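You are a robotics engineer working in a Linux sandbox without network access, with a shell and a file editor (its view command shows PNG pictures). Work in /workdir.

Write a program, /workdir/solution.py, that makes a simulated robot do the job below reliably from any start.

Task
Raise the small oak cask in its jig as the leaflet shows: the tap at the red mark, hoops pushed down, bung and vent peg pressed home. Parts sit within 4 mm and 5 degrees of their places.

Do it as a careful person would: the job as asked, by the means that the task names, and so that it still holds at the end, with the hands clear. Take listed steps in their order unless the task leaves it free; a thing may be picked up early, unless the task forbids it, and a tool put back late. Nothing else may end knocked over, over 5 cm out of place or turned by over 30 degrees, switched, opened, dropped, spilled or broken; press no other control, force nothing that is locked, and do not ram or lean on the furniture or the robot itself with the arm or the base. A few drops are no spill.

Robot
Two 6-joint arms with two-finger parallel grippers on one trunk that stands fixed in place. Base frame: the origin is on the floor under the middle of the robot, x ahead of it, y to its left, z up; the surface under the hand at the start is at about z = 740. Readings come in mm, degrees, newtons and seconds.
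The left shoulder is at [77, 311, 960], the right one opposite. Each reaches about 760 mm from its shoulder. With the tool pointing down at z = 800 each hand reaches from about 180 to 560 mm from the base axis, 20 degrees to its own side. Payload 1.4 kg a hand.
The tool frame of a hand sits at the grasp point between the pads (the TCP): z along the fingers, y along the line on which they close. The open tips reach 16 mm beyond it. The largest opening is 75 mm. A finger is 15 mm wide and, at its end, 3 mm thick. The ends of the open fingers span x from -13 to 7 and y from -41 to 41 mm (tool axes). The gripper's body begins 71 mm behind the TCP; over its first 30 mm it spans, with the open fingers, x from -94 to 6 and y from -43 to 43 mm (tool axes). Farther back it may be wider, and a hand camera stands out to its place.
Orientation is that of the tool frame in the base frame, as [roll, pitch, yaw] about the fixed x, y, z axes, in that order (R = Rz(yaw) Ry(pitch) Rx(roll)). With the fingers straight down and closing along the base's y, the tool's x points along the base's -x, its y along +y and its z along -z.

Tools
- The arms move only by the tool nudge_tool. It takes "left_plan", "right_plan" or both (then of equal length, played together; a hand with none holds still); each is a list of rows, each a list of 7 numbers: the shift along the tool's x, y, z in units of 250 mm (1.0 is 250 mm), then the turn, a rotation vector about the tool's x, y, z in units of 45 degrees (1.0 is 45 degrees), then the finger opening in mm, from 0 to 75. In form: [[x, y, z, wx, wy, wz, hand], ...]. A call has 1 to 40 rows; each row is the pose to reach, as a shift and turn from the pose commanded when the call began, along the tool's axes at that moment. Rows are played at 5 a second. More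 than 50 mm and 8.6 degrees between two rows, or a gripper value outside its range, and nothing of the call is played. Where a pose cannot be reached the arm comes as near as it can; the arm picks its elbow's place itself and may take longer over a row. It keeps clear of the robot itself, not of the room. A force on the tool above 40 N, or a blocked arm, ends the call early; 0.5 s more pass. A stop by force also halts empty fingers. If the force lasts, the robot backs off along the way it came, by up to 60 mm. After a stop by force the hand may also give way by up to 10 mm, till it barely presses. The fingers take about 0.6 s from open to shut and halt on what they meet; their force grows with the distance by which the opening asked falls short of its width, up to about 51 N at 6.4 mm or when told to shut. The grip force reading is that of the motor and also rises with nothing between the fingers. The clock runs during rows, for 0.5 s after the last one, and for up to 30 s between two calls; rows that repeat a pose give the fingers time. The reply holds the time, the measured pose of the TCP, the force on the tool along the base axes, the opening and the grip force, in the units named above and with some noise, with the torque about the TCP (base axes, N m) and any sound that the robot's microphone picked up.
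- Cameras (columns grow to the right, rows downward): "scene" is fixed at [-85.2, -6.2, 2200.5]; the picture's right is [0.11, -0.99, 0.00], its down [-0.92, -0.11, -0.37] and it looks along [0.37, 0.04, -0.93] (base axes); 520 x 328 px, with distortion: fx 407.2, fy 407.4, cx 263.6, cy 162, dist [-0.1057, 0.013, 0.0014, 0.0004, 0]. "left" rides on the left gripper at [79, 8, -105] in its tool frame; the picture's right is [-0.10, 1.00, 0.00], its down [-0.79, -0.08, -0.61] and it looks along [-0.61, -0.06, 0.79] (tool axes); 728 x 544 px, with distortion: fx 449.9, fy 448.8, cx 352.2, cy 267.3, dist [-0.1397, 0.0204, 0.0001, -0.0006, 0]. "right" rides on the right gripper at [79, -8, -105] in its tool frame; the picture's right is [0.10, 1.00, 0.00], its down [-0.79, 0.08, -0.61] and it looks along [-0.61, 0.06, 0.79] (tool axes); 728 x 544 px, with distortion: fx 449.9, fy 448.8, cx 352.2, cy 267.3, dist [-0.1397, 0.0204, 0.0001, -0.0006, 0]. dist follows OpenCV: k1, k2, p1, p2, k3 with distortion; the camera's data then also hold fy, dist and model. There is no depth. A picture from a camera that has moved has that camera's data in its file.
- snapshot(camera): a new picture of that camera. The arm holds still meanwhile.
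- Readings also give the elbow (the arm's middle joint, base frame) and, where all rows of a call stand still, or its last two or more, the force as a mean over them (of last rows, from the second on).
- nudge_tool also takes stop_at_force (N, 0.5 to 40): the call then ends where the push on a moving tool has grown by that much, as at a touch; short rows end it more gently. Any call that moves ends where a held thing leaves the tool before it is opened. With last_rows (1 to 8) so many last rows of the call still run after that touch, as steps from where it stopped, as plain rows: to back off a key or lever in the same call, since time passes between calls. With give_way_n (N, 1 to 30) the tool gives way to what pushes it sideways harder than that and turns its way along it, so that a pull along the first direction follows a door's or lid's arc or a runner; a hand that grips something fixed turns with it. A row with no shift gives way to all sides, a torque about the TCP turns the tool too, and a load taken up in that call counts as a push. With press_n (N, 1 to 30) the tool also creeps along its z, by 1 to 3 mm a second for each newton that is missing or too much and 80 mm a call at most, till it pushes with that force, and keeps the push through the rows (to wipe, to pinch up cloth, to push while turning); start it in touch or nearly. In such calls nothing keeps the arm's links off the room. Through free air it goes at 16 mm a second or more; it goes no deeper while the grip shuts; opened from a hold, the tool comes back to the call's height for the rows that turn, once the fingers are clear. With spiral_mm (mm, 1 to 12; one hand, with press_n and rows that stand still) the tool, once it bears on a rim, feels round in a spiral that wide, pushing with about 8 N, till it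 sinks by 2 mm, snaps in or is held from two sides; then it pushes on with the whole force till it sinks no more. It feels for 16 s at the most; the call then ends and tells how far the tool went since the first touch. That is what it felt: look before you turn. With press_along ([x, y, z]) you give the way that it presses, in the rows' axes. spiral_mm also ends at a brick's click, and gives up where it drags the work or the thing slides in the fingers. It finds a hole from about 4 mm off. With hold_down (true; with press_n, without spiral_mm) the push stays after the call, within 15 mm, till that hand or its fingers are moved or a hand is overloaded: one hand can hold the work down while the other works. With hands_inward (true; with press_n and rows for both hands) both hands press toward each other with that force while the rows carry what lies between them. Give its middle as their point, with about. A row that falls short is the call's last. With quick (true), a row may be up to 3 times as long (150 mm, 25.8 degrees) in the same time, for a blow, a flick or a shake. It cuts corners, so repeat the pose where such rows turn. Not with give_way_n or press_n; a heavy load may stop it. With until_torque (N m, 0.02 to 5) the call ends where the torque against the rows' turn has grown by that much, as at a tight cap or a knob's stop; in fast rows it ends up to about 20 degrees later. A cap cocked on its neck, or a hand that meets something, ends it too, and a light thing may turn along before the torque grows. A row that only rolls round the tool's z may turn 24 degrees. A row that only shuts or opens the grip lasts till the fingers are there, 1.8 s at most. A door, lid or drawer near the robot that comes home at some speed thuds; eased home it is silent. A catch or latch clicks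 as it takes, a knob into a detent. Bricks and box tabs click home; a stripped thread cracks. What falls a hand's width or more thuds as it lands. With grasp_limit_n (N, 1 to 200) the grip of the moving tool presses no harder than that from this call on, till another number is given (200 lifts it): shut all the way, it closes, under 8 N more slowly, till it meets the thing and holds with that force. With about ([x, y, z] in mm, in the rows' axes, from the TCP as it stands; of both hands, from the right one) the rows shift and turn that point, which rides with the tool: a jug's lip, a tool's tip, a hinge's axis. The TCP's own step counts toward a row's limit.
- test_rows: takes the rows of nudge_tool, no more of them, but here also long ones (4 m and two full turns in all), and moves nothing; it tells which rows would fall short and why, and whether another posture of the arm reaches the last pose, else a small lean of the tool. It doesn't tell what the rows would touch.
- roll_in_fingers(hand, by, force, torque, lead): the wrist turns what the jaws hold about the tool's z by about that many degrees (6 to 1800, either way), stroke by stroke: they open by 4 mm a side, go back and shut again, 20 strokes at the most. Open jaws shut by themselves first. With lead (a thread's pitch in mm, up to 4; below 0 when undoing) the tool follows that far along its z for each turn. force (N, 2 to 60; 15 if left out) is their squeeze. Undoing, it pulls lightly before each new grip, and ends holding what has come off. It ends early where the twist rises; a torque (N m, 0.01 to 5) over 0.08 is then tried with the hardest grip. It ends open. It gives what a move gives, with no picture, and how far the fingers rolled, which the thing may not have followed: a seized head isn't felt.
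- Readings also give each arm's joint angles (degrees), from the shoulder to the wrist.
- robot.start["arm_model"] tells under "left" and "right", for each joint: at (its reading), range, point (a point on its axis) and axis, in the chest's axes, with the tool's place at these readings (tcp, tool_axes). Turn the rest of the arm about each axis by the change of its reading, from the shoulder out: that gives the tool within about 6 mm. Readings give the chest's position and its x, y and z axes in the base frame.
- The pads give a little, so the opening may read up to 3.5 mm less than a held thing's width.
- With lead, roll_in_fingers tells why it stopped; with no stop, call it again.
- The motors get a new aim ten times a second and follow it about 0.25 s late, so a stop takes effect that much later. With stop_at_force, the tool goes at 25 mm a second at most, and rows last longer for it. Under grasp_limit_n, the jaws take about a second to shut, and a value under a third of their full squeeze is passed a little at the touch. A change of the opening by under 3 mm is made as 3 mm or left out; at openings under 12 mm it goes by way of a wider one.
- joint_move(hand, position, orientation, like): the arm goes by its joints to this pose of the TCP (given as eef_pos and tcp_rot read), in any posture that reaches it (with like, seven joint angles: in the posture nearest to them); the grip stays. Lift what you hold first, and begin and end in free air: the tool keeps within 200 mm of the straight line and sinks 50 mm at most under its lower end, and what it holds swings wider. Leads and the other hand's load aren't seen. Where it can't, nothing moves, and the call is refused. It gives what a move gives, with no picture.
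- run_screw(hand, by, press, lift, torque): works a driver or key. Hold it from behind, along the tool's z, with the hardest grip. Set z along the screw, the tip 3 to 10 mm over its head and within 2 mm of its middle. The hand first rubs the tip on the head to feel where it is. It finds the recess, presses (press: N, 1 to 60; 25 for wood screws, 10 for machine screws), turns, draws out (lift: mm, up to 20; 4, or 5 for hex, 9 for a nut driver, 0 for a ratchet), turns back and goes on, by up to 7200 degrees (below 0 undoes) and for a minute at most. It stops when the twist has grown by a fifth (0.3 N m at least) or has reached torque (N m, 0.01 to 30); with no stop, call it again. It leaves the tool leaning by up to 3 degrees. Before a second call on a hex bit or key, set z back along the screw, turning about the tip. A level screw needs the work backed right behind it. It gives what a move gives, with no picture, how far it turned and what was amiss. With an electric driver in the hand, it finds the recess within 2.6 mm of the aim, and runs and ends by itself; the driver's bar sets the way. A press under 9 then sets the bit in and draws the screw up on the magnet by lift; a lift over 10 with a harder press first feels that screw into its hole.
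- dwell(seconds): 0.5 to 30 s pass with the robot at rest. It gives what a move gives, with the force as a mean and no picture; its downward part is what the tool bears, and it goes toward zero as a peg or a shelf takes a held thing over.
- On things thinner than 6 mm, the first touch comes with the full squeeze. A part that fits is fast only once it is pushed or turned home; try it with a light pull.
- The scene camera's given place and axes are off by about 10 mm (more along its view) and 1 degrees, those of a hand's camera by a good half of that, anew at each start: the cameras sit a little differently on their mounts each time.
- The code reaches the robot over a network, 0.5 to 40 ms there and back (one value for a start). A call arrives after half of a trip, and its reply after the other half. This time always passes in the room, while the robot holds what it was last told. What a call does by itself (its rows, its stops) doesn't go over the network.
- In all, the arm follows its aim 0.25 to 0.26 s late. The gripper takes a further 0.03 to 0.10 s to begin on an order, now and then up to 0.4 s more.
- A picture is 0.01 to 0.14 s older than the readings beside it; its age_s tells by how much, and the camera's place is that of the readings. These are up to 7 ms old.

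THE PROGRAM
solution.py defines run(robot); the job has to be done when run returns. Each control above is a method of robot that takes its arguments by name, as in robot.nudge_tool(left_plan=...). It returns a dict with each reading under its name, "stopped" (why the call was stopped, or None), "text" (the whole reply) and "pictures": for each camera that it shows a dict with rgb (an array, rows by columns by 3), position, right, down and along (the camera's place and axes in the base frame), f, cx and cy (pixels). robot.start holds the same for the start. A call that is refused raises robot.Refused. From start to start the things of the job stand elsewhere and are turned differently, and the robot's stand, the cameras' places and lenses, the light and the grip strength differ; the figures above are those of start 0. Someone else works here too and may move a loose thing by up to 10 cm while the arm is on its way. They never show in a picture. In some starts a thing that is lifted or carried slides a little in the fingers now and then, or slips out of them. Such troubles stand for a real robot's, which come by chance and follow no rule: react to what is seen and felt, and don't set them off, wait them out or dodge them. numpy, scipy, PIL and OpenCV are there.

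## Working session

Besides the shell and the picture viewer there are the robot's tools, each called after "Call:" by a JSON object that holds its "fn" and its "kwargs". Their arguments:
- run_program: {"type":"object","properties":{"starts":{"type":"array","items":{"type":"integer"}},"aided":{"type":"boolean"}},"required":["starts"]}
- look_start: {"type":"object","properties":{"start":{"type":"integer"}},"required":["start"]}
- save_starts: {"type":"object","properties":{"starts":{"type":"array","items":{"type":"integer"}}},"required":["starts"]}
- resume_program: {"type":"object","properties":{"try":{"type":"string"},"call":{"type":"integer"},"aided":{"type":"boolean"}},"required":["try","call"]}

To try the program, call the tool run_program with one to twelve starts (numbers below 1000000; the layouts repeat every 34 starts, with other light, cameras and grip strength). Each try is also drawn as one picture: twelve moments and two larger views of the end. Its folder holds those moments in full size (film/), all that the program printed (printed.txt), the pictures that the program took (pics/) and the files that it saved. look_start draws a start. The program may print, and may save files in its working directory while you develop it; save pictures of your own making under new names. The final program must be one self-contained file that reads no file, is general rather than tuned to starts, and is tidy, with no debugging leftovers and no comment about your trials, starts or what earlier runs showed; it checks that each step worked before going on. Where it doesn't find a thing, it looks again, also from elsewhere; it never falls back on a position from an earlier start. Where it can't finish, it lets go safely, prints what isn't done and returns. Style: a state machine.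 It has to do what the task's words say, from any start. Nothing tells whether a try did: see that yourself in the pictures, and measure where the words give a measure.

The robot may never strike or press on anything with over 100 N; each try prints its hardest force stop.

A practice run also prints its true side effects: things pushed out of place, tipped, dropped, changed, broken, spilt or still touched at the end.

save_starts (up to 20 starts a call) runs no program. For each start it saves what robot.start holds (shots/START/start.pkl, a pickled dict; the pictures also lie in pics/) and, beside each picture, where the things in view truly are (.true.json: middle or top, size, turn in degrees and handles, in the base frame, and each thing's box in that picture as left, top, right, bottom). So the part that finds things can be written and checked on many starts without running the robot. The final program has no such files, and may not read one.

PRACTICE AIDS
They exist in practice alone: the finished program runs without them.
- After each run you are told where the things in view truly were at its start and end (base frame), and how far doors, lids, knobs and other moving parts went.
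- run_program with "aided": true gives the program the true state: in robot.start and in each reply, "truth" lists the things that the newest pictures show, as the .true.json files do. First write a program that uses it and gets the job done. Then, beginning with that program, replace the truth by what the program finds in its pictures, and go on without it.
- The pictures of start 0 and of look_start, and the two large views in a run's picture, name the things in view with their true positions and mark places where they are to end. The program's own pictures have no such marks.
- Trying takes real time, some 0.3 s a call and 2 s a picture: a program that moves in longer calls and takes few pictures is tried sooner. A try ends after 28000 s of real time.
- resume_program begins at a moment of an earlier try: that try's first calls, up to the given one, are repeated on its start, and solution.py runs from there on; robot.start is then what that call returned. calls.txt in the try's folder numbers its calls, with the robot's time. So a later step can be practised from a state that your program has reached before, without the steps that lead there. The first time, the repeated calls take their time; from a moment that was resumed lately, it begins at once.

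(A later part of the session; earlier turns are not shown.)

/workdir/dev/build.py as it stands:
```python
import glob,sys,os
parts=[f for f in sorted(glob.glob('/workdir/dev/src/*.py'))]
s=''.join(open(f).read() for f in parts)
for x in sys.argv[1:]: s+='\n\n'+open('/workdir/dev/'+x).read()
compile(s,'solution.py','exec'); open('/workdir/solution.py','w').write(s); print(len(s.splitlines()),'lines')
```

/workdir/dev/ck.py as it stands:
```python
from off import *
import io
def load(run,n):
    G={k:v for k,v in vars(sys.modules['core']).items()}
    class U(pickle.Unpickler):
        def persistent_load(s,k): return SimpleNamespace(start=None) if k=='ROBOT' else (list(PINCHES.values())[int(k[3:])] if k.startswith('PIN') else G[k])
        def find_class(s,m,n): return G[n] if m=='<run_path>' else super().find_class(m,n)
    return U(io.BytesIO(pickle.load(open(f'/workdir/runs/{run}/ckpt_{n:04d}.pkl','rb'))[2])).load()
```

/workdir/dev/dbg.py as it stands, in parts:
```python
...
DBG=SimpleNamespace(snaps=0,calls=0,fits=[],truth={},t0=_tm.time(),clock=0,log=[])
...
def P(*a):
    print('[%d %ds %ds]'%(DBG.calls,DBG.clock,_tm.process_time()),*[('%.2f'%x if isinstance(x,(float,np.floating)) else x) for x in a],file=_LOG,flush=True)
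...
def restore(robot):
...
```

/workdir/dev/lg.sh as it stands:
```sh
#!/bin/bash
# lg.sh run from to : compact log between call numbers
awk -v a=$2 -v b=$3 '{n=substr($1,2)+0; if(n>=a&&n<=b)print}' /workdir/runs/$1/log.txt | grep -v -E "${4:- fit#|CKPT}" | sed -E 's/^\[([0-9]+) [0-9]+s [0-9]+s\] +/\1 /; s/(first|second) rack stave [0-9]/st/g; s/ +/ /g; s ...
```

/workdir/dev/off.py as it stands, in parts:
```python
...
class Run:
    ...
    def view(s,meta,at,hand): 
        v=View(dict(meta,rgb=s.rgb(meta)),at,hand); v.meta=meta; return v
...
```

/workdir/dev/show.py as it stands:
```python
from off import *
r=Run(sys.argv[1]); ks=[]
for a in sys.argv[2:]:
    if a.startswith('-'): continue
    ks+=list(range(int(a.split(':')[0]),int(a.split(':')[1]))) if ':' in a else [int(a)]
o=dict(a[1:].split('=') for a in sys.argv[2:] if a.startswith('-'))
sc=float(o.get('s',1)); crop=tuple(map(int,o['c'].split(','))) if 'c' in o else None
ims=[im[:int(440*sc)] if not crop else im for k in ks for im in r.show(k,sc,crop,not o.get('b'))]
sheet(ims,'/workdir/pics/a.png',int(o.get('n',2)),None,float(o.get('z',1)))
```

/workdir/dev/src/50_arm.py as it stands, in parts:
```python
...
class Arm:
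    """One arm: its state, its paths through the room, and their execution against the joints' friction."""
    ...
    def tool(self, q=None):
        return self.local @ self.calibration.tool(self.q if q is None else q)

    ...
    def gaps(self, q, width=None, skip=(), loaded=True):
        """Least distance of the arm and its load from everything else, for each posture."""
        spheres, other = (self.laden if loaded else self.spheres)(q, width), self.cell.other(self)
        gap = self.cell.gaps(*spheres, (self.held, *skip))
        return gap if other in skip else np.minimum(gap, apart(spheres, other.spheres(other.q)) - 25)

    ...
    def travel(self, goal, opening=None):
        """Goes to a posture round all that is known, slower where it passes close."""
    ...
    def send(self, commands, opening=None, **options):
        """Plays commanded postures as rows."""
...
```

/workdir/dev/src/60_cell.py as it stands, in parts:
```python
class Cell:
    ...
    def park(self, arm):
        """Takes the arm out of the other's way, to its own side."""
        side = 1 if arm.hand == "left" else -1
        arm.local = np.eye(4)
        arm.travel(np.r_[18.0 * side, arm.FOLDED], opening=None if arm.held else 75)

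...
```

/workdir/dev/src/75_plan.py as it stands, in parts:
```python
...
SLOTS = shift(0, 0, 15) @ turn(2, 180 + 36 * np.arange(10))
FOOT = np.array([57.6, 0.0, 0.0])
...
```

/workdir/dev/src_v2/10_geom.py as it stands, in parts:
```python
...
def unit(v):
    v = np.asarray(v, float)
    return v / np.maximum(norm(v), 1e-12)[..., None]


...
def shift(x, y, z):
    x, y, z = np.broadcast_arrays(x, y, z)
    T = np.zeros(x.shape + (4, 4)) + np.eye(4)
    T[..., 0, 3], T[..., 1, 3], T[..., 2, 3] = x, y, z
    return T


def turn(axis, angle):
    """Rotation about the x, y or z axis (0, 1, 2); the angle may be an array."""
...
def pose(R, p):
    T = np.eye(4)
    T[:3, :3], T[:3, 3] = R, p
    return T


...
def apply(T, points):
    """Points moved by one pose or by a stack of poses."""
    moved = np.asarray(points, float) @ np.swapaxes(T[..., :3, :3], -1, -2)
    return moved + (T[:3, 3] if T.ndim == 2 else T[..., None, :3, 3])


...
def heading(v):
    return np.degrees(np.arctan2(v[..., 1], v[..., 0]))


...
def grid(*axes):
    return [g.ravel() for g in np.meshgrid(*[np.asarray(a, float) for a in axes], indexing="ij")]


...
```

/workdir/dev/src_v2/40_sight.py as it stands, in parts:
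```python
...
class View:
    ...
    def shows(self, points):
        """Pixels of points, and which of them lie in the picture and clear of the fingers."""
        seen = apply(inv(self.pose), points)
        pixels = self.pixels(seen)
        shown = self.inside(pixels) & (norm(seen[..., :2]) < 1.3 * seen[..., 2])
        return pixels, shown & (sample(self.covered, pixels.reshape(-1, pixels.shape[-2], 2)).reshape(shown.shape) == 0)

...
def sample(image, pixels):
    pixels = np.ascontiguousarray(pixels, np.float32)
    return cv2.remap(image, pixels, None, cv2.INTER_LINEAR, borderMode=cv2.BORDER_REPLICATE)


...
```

```bash
cd /workdir/dev; grep -n CKPT ../runs/024_start9/log.txt | head -3; cat > exp13.py <<'EOF'
@guarded
def run(robot):
    cell=DBG.cell=restore(robot); np.set_printoptions(precision=2)
    S=np.array([1,1,-1,1,1,1.])
    for hand,Qs in (('right',([0,-10,95,50,0,0],[0,25,60,45,15,10],[0,50,30,35,15,10])),('left',([0,10,75,50,0,0],[0,50,30,35,15,10]))):
        arm=cell.arms[hand]
        for q0 in np.array(Qs,float):
            arm.travel(q0); P(hand,q0,arm.tool()[:3,3])
            def trial(seq):
                r=[]
                for sg in (1,-1):
                    arm.send([q0+sg*2.5*Arm.FRICTION]*2+[q0+a*Arm.FRICTION*S for a in seq]+[q0]); r.append(arm.q-q0)
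                return (r[0]-r[1])/2,(r[0]+r[1])/2
            P(' static',*trial([0,0]))
            for name,amps in (('1.8x8',np.r_[1.8,1.8,np.linspace(1.8,.6,8)]),('2.6x8',np.r_[2.6,2.6,np.linspace(2.6,.8,8)]),('3.4x10',np.r_[3.4,3.4,np.linspace(3.4,.8,10)])):
                P(' fast',name,*trial(amps*(-1)**np.arange(len(amps))))
            for name,amps in (('1.5x5',np.linspace(1.5,.7,5)),('2x6',np.linspace(2,.7,6))):
                P(' slow',name,*trial(np.repeat(amps*(-1)**np.arange(len(amps)),2)))
        cell.park(arm)
EOF
python build.py dbg.py exp13.py
```

```text
1:[61 155s 23s] CKPT surveyed
20:[86 202s 25s] CKPT first iron hoop
41:[114 252s 27s] CKPT bottom
2055 lines
```

```bash
cd /workdir/dev; python - <<'EOF'
from ck import *
cell=load('024_start9',61)
for hand,Qs in (('right',([0,-10,95,50,0,0],[0,25,60,45,15,10],[0,50,30,35,15,10],[0,55,35,45,15,10])),('left',([0,10,75,50,0,0],[0,50,30,35,15,10],[20,50,30,45,15,10]))):
    a=cell.arms[hand]
    for q in np.array(Qs,float): print(hand,q,a.tool(q)[:3,3],a.gaps(q[None]))
EOF
grep -h picked ../runs/024_start{9,13}/log.txt | cut -c1-140
```

```text
right [  0. -10.  95.  50.   0.   0.] [ 425.77 -290.99 1043.26] [80.]
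right [ 0. 25. 60. 45. 15. 10.] [ 597.9  -323.46 1039.46] [80.]
right [ 0. 50. 30. 35. 15. 10.] [ 728.98 -321.15 1036.88] [80.]
right [ 0. 55. 35. 45. 15. 10.] [ 687.87 -322.36  917.14] [74.76]
left [ 0. 10. 75. 50.  0.  0.] [ 509.63  310.95 1040.23] [80.]
left [ 0. 50. 30. 35. 15. 10.] [ 723.88  275.24 1029.59] [51.9]
left [20. 50. 30. 45. 15. 10.] [665.69 494.49 998.8 ] [80.]
[71 176s 23s]   picked first iron hoop left w 2.10 q [-4.4 55.3 53.9 68.3 -2.  94.3]
[96 222s 25s]   picked bottom left w 15.00 q [-10.4  68.9  32.   51.5  41.2  48.4]
[124 275s 29s]   picked second rack stave 0 right w 7.50 q [ 16.1  30.1  65.7  64.3 -31.2 -55.9]
[161 352s 37s]   picked first rack stave 3 left w 7.50 q [ 5.9 20.7 76.5 83.5 23.  99.5]
[197 437s 43s]   picked first rack stave 3 right w 7.50 q [46.7 38.  56.7 60.1 36.8 60. ]
[239 521s 49s]   picked second rack stave 4 right w 7.50 q [  2.   30.3  64.4  92.8  28.  107.7]
[320 670s 60s]   picked second rack stave 2 right w 7.50 q [  1.2  26.5  72.1  71.8 -35.2 -72.6]
[358 749s 66s]   picked second rack stave 3 right w 7.80 q [ 14.8  40.3  52.2  94.2  12.5 -59.2]
[431 895s 79s]   picked first rack stave 4 left w 7.50 q [-2.9 17.7 80.6 77.6 22.8 88.2]
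[470 982s 85s]   picked first rack stave 1 left w 7.50 q [  3.3  19.7  85.4  63.8 -46.6 -80.6]
[508 1060s 90s]   picked second rack stave 1 right w 7.50 q [  5.2  23.7  79.   58.3 -42.6 -63.8]
[548 1153s 96s]   picked first rack stave 2 left w 7.50 q [  6.5  19.6  77.9  74.5 -21.4 -79.6]
[73 182s 21s]   picked first iron hoop left w 3.10 q [-11.4  57.9  50.8  68.3 -10.1  98.3]
[116 265s 24s]   picked bottom right w 15.00 q [ 23.4  64.6  43.8  27.  -24.2 -25.3]
[162 374s 30s]   picked first rack stave 0 left w 7.70 q [-51.1  31.2  61.5  76.2   0.7  16.8]
[199 449s 37s]   picked first rack stave 2 right w 7.30 q [ 23.2  13.8  86.9  70.4 -38.1 -89.9]
[234 529s 44s]   picked second rack stave 3 left w 7.70 q [  11.7    9.2   92.6   75.8   -5.4 -104.9]
[269 607s 50s]   picked second rack stave 2 left w 7.70 q [  15.5   10.    90.2   80.4  -15.5 -102.2]
[300 667s 55s]   picked second rack stave 1 left w 7.70 q [ 19.5   8.8  92.3  78.9 -25.4 -98.8]
[337 737s 60s]   picked second rack stave 4 left w 7.70 q [-2.3 13.5 86.1 70.1 11.6 59.1]
[380 830s 65s]   picked second rack stave 0 left w 10.10 q [  19.    12.8   93.3   81.3  -44.6 -102.3]
[421 917s 70s]   picked first rack stave 1 left w 7.30 q [-51.   27.4  67.1  58.8   5.1  14.4]
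[454 982s 75s]   picked first rack stave 4 right w 7.70 q [28.5 17.2 84.3 77.7 36.1 96.9]
[496 1066s 78s]   picked first rack stave 3 right w 7.70 q [ 34.3  20.7  78.6  84.2  30.8 103.2]
```

```bash
cd /workdir/dev; sed -i "s/(('right',(\[0,-10,95,50,0,0\],\[0,25,60,45,15,10\],\[0,50,30,35,15,10\])),('left',(\[0,10,75,50,0,0\],\[0,50,30,35,15,10\])))/(('right',([0,5,85,60,0,0],[0,28,60,60,15,10],[0,55,35,45,15,10])),('left',([0,10,75,60,0,0],[20,50,30,45,15,10])))/" exp13.py; grep "for hand" exp13.py; python build.py dbg.py exp13.py
```

```text
    for hand,Qs in (('right',([0,5,85,60,0,0],[0,28,60,60,15,10],[0,55,35,45,15,10])),('left',([0,10,75,60,0,0],[20,50,30,45,15,10]))):
2055 lines
```

Call:
{"fn": "resume_program", "kwargs": {"try": "024_start9", "call": 61}}

```text
start 9: the program ran to its end; ended at 376 s after 67 calls; force stops 0; side effects: none; picture: runs/029_start9/film.png
truly, at the start (base frame, mm): tap stave middle [472.0, -117.0, 821.0], turned -102.0 degrees; oak stave middle [475.0, -170.0, 821.0], turned -102.0 degrees; oak stave middle [464.0, -221.0, 821.0], turned -102.0 degrees; oak stave middle [454.0, -272.0, 821.0], turned -102.0 degrees; oak stave middle [443.0, -323.0, 821.0], turned -102.0 degrees; oak stave middle [438.0, 466.0, 821.0], turned -95.0 degrees; oak stave middle [433.0, 414.0, 821.0], turned -95.0 degrees; oak stave middle [430.0, 362.0, 821.0], turned -95.0 degrees; oak stave middle [425.0, 310.0, 821.0], turned -95.0 degrees; oak stave middle [420.0, 259.0, 821.0], turned -95.0 degrees; iron hoop middle [616.0, 297.0, 750.0], turned -118.0 degrees; iron hoop middle [633.0, 496.0, 750.0], turned -56.0 degrees; copper hoop middle [716.0, -269.0, 748.0], turned -99.0 degrees; cask bottom middle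 [640.0, 76.0, 751.0], turned -71.0 degrees; cask head middle [638.0, -88.0, 750.0], turned -77.0 degrees; rubber bung middle [569.0, -423.0, 761.0], turned -86.0 degrees
truly, at the end (base frame, mm): tap stave middle [472.0, -117.0, 821.0], turned -102.0 degrees; oak stave middle [475.0, -170.0, 821.0], turned -102.0 degrees; oak stave middle [464.0, -221.0, 821.0], turned -102.0 degrees; oak stave middle [454.0, -272.0, 821.0], turned -102.0 degrees; oak stave middle [443.0, -323.0, 821.0], turned -102.0 degrees; oak stave middle [438.0, 466.0, 821.0], turned -95.0 degrees; oak stave middle [433.0, 414.0, 821.0], turned -95.0 degrees; oak stave middle [430.0, 362.0, 821.0], turned -95.0 degrees; oak stave middle [425.0, 310.0, 821.0], turned -95.0 degrees; oak stave middle [420.0, 259.0, 821.0], turned -95.0 degrees; iron hoop middle [616.0, 297.0, 750.0], turned -118.0 degrees; iron hoop middle [633.0, 496.0, 750.0], turned -56.0 degrees; copper hoop middle [716.0, -269.0, 748.0], turned -99.0 degrees; cask bottom middle [640.0, 76.0, 751.0], turned -71.0 degrees; cask head middle [638.0, -88.0, 750.0], turned -77.0 degrees; rubber bung middle [569.0, -423.0, 761.0], turned -86.0 degrees
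```

```bash
cd /workdir; dev/lg.sh 029_start9 0 9999 " fit#|locate" 200
```

```text
61 RESUME /workdir/runs/024_start9/ckpt_0061.pkl 0.47
62 right [0. 5. 85. 60. 0. 0.] [439.25 -290.78 994.11]
64 static [0.1 0.78 0.67 0.15 0.36 0.26] [-0.1 -0.1 0.41 -0.1 -0.01 -0.17]
66 fast 1.8x8 [0.03 0.08 0.08 -0.11 0.04 -0.1] [0.11 0.1 0.38 -0.13 -0.02 -0.03]
68 fast 2.6x8 [-0.01 -0.07 0.16 -0.2 0.02 -0.05] [0.01 -0.04 0.27 -0.12 -0.12 -0.12]
70 fast 3.4x10 [0. -0.1 0.07 -0.07 0.03 -0.04] [0.05 -0.1 0.04 0.16 0.1 0.08]
72 slow 1.5x5 [-0.04 -0.09 -0.1 0.09 0.01 0.01] [0.06 -0.04 0.1 0.05 0.06 0.1]
74 slow 2x6 [0.05 -0.02 0.09 -0.02 -0.05 -0.] [0.09 -0.11 0.38 -0.02 -0.03 0.04]
75 right [0. 28. 60. 60. 15. 10.] [547.84 -323.34 984.23]
77 static [0.22 1.01 0.56 0.3 0.34 0.45] [-0.11 0.38 -0.9 0.53 -0.26 -0.04]
79 fast 1.8x8 [-0.03 -0.03 -0.17 0.17 0.12 0.02] [-0.12 0.19 -0.07 0.09 -0.03 0.06]
81 fast 2.6x8 [-0.04 0.02 0.02 0. -0.03 -0.03] [-0.04 0.04 0.2 -0.17 -0.1 -0.09]
83 fast 3.4x10 [-0.06 -0.05 0.2 -0.17 -0.05 -0.01] [-0.13 -0.11 0.49 -0.15 -0.14 -0.03]
85 slow 1.5x5 [-0.1 -0.1 0.11 -0.21 -0.17 -0.11] [0.07 -0.09 0.31 -0.21 0.03 -0.]
87 slow 2x6 [-0.02 0.37 -0.54 0.38 0.01 0.01] [-0.05 0.16 0.08 0.07 -0.19 -0.08]
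88 right [0. 55. 35. 45. 15. 10.] [688.65 -322.19 920.68]
90 static [0.21 0.98 0.8 0.24 0.21 0.26] [-0.13 -0.23 0.02 0.22 -0.07 -0.11]
92 fast 1.8x8 [0.08 0.41 -0.28 0.23 0.03 -0.09] [0.07 -0.04 0.4 -0.19 -0.06 -0.04]
94 fast 2.6x8 [0.05 -0.2 0.44 -0.34 -0.01 0.05] [0.06 0.16 0.19 -0.23 -0.04 -0.08]
96 fast 3.4x10 [-0.02 -0.22 0.37 0.12 0.06 0.11] [-0.04 0.3 -0.2 0.18 -0.08 -0.03]
98 slow 1.5x5 [0.01 -0.23 0.04 0.08 -0.04 0.02] [0.05 -0. 0.31 0.04 -0.06 0.16]
100 slow 2x6 [-0.04 -0.01 0.05 0.2 -0.15 0.08] [0.02 0.09 0.69 -0.41 -0.13 -0.04]
102 left [0. 10. 75. 60. 0. 0.] [472.83 312.25 1019.57]
104 static [0.23 1.16 0.44 0.55 0.4 0.35] [0.02 0.02 0.22 -0.18 0.05 0.03]
106 fast 1.8x8 [-0.02 -0.09 0.16 -0.02 -0.06 -0.01] [0.05 0.25 0.18 -0.17 0.02 -0.04]
108 fast 2.6x8 [0.02 -0.05 0.16 -0.16 -0.02 -0.03] [0.16 0.1 -0.02 0.18 0.15 -0.07]
110 fast 3.4x10 [0.01 0.06 0.1 0.04 0. -0.07] [0.02 0.15 0.04 -0.08 -0.19 -0.06]
112 slow 1.5x5 [0.09 -0.34 0.42 -0.23 0.07 0.03] [0.06 -0. 0.1 0.05 0.11 0.09]
114 slow 2x6 [0.01 0.06 -0.07 0.07 -0.02 -0.03] [-0.07 0.06 0.3 -0.01 -0.27 -0.09]
115 left [20. 50. 30. 45. 15. 10.] [666.04 495.19 1001.49]
117 static [0.2 0.82 0.52 0.07 0.24 0.27] [0.04 0.05 0.47 -0.15 -0. 0.07]
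119 fast 1.8x8 [-0.01 0.32 -0.38 0.06 0.03 0.02] [0.04 0.14 0.2 0.14 0.02 -0.01]
121 fast 2.6x8 [0. 0.01 -0.06 -0.03 0.12 -0.05] [0.04 0.39 -0.03 -0.09 0. -0.06]
123 fast 3.4x10 [-0.05 -0.11 -0.2 -0.02 -0.08 -0.14] [0.01 0.3 0.37 -0.31 -0.05 0.]
125 slow 1.5x5 [-0.01 -0.02 -0.15 0.03 0.1 -0.12] [0.02 0.09 0.15 -0.12 0.09 0.11]
127 slow 2x6 [0.08 0.39 -0.76 0.41 -0.1 0.08] [-0.07 -0.01 0.36 -0.39 -0.23 -0.09]
```

```bash
cd /workdir/dev; python show.py 025_start14 0 2 4 -s=2 -c=640,640 -n=3 -z=0.75
```

```text
(no output)
```

View /workdir/pics/a.png

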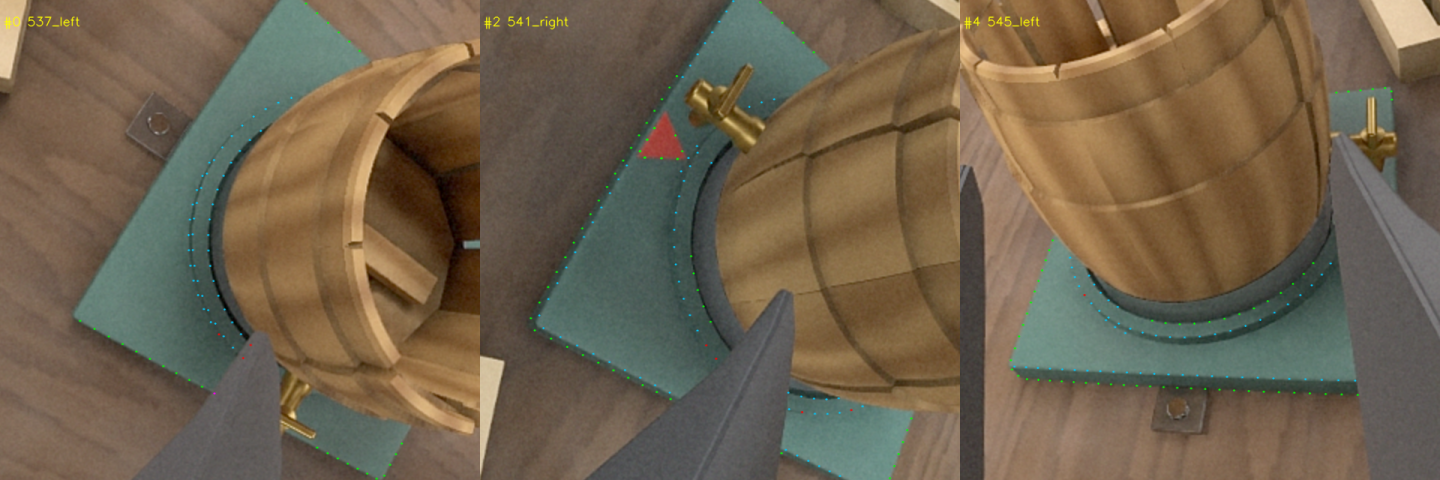

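```bash
cd /workdir/dev; cat > t20.py <<'EOF'
from off import *
import ck
np.set_printoptions(precision=1,suppress=True,linewidth=200)
def leans(view,jig,full=False):
    angles=np.arange(-2,8,0.2)
    a,r=grid(np.radians(np.linspace(-13,13,7)),[58.8,54.3,63.8])
    rim=np.c_[r*np.cos(a),r*np.sin(a),np.full(len(r),150)]
    poses=jig@SLOTS[:,None]@shift(*FOOT)@turn(1,angles)@shift(*-FOOT)
    pixels,shown=view.shows(apply(poses,rim).reshape(-1,len(rim),3))
    light=sample(view.light()[1],pixels).mean(-1).reshape(10,len(angles),7,3)
    ridge=np.median(light[...,0]-light[...,1:].max(-1),-1)*shown.all(1).reshape(10,-1)
    return angles[ridge.argmax(1)],ridge.max(1),ridge
if __name__=='__main__':
  for run,ks in (('025_start14',(0,2,4,8,13)),):
    r=Run(run)
    for k in ks:
        rec=r.fits[k]; meta,at,hand,sc=rec['views'][0]; v=r.view(meta,rec['after'][0],hand); J=[b for b in rec['B'] if b[0]=='jig'][0][3]
        a,s,R=leans(v,J); d=v.pose[:3,3]-apply(J,[0,0,165]); print(meta['id'],'el',round(np.degrees(np.arcsin(unit(d)[2]))),'az',round(heading(d)),a,(s*100).round())
EOF
python t20.py
```

```text
537_left el 51 az 126 [1.8 0.6 0.2 2.  3.6 3.4 0.2 0.6 0.8 0.2] [50. 31. 31. 37. 42. 52. 39. 37. 58. 62.]
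541_right el 32 az -136 [ 1.2 -0.4 -0.4  0.6  3.4  0.2  1.8  1.4  1.2  0.6] [51. 49. 75. 58.  8.  2.  6. 47. 46. 44.]
545_left el 25 az 115 [ 1.6  0.4  0.6  2.   4.2  3.8  0.4  0.6 -0.2 -0.2] [39. 32. 28. 28. 28. 46. 53. 38. 38. 37.]
560_left el 56 az 151 [2.2 0.2 1.2 2.8 3.4 3.4 0.2 1.  4.8 1.6] [58. 41.  5.  2. 33. 54. 25. 25.  4. 25.]
568_left el 55 az 150 [ 2.8 -0.6  0.8  6.4  5.6  5.   3.   2.   0.2  3.4] [24. 11.  2.  3. 15. 29.  3. 14.  9. 28.]
```

```bash
cd /workdir; grep -E "fit#.*copper" runs/026_start14/log.txt | cut -c1-170; grep -E "fit#.*iron" runs/027_start14/log.txt | sed -E 's/(first|second) rack stave [0-9]/s/g' | cut -c1-330;  cd dev; python show.py 026_start14 7 8 10 14 -s=1 -n=2
```

```text
[578 1208s 1s]  fit#1 locate ['578_left'] jig 0.96/0.81/42 copper hoop 0.88/0.62/79 [-0.4  0.2  0.1 -0.9 -0.4  0.7] [-0.6  1.2 -0.2 -0.5 -0.3 -0. ]
[584 1215s 1s]  fit#3 locate ['584_left'] jig 0.96/0.76/43 copper hoop 0.90/0.63/86 [ 0.9  0.4 24.   1.6  0.9  0. ] [-0.1 -0.1 -0.2  0.  -0.1  0. ]
[590 1247s 10s]  fit#5 locate ['590_left'] copper hoop 0.95/0.70/34 [ 0.1 -0.3  0.1 -0.5 -0.2  0. ] [-1.2  2.7 -0.1  0.1  0.1 -0. ]
[606 1284s 11s]  fit#10 locate ['606_left'] jig 0.85/0.00/12 copper hoop 0.75/0.05/25 [-0.1 -2.1 -4.1  0.4  0.6  0. ] [ 0.2  3.   2.2 -1.1 -0.1  0.3]
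[606 1284s 11s]  fit#11 locate ['606_left'] jig 0.86/0.00/13 copper hoop 0.79/0.00/24 [-0.2 -4.  -6.7  1.3  1.   0. ] [ 0.   0.7  0.4 -0.2 -0.   0. ]
[616 1301s 12s]  fit#13 locate ['616_right'] jig 0.97/0.87/88 copper hoop 0.90/0.37/51 [ -1.9   1.7 -29.7  -2.2  -0.2   0. ] [ 0.1 -0.2  0.1  0.1  0.   0.1]
[620 1313s 13s]  fit#15 locate ['620_left'] jig 0.91/0.87/21 copper hoop 0.85/0.17/31 [ 0.6  1.2 -2.7  0.1  0.5  0. ] [-0.6 -0.3  0.4  0.1 -0.3 -0.1]
[630 1329s 14s]  fit#17 locate ['630_right'] jig 0.96/0.87/88 copper hoop 0.90/0.42/39 [ 1.6  0.1 -3.  -2.5  0.3 -0. ] [ 0.  0.  0. -0.  0.  0.]
[660 1399s 17s]  fit#28 locate ['660_right'] jig 0.94/0.81/60 copper hoop 0.89/0.00/53 [-0.4 -0.9  3.5  2.1 -2.1 -0. ] [ 0.1  0.1 -0.1 -0.1  0.1  0. ]
[663 1409s 19s]  fit#30 locate ['663_left'] jig 0.91/0.54/19 copper hoop 0.84/0.25/11 [-0.3 -0.1  0.5  0.2  0.   0. ] [ 0.2  0.4 -0.4 -0.1  0.1  0.1]
[673 1426s 19s]  fit#32 locate ['673_right'] jig 0.96/0.84/60 copper hoop 0.90/0.00/50 [-0.5 -0.4 -0.4 -0.7 -0.1  0. ] [ 0.2  0.1 -0.1 -0.1  0.1  0. ]
[603 1246s 2s]  fit#3 locate ['603_left'] second iron hoop 0.96/0.68/72 [-0.8  0.4  2.6  0.3 -0.2  0.2]
[607 1253s 2s]  fit#4 locate ['607_left'] second iron hoop 0.90/0.41/75 [ 0.5 -0.6  0.4 -0.  -0.1 -0.2]
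[621 1294s 5s]  fit#7 locate ['619_right', '621_left'] copper hoop 0.25/0.28/46 s 0.50/0.62/19 s 0.80/0.55/15 s 0.58/0.31/6 s 0.44/0.60/26 s 0.37/0.53/15 s 0.01/0.49/6 s 0.51/0.55/38 second iron hoop 0.96/0.32/145 [ 1.   2.4 -1.3  1.2 -0.2 -1.4] [-0.9 -1.9  1.4  0.4 -0.1  0.3] [ 1.1  1.8 -2.  -1.1  0.8 -0.2]
[627 1305s 8s]  fit#10 locate ['625_right', '627_left'] copper hoop 0.36/0.28/52 s 0.62/0.56/12 s 0.81/0.58/13 s 0.56/0.50/34 s 0.54/0.32/18 s 0.65/0.37/11 s 0.82/0.45/13 s 0.71/0.42/8 s 0.59/0.47/6 s 0.42/0.47/36 second iron hoop 0.93/0.20/144 [ 0.5 -0.2  1.3 -0.3  0.6  0.4] [-0.4 -0.7 -0.9  0.7 -0.3  0. ] [ 0.1 -0.7 -0.6  0.9 
```

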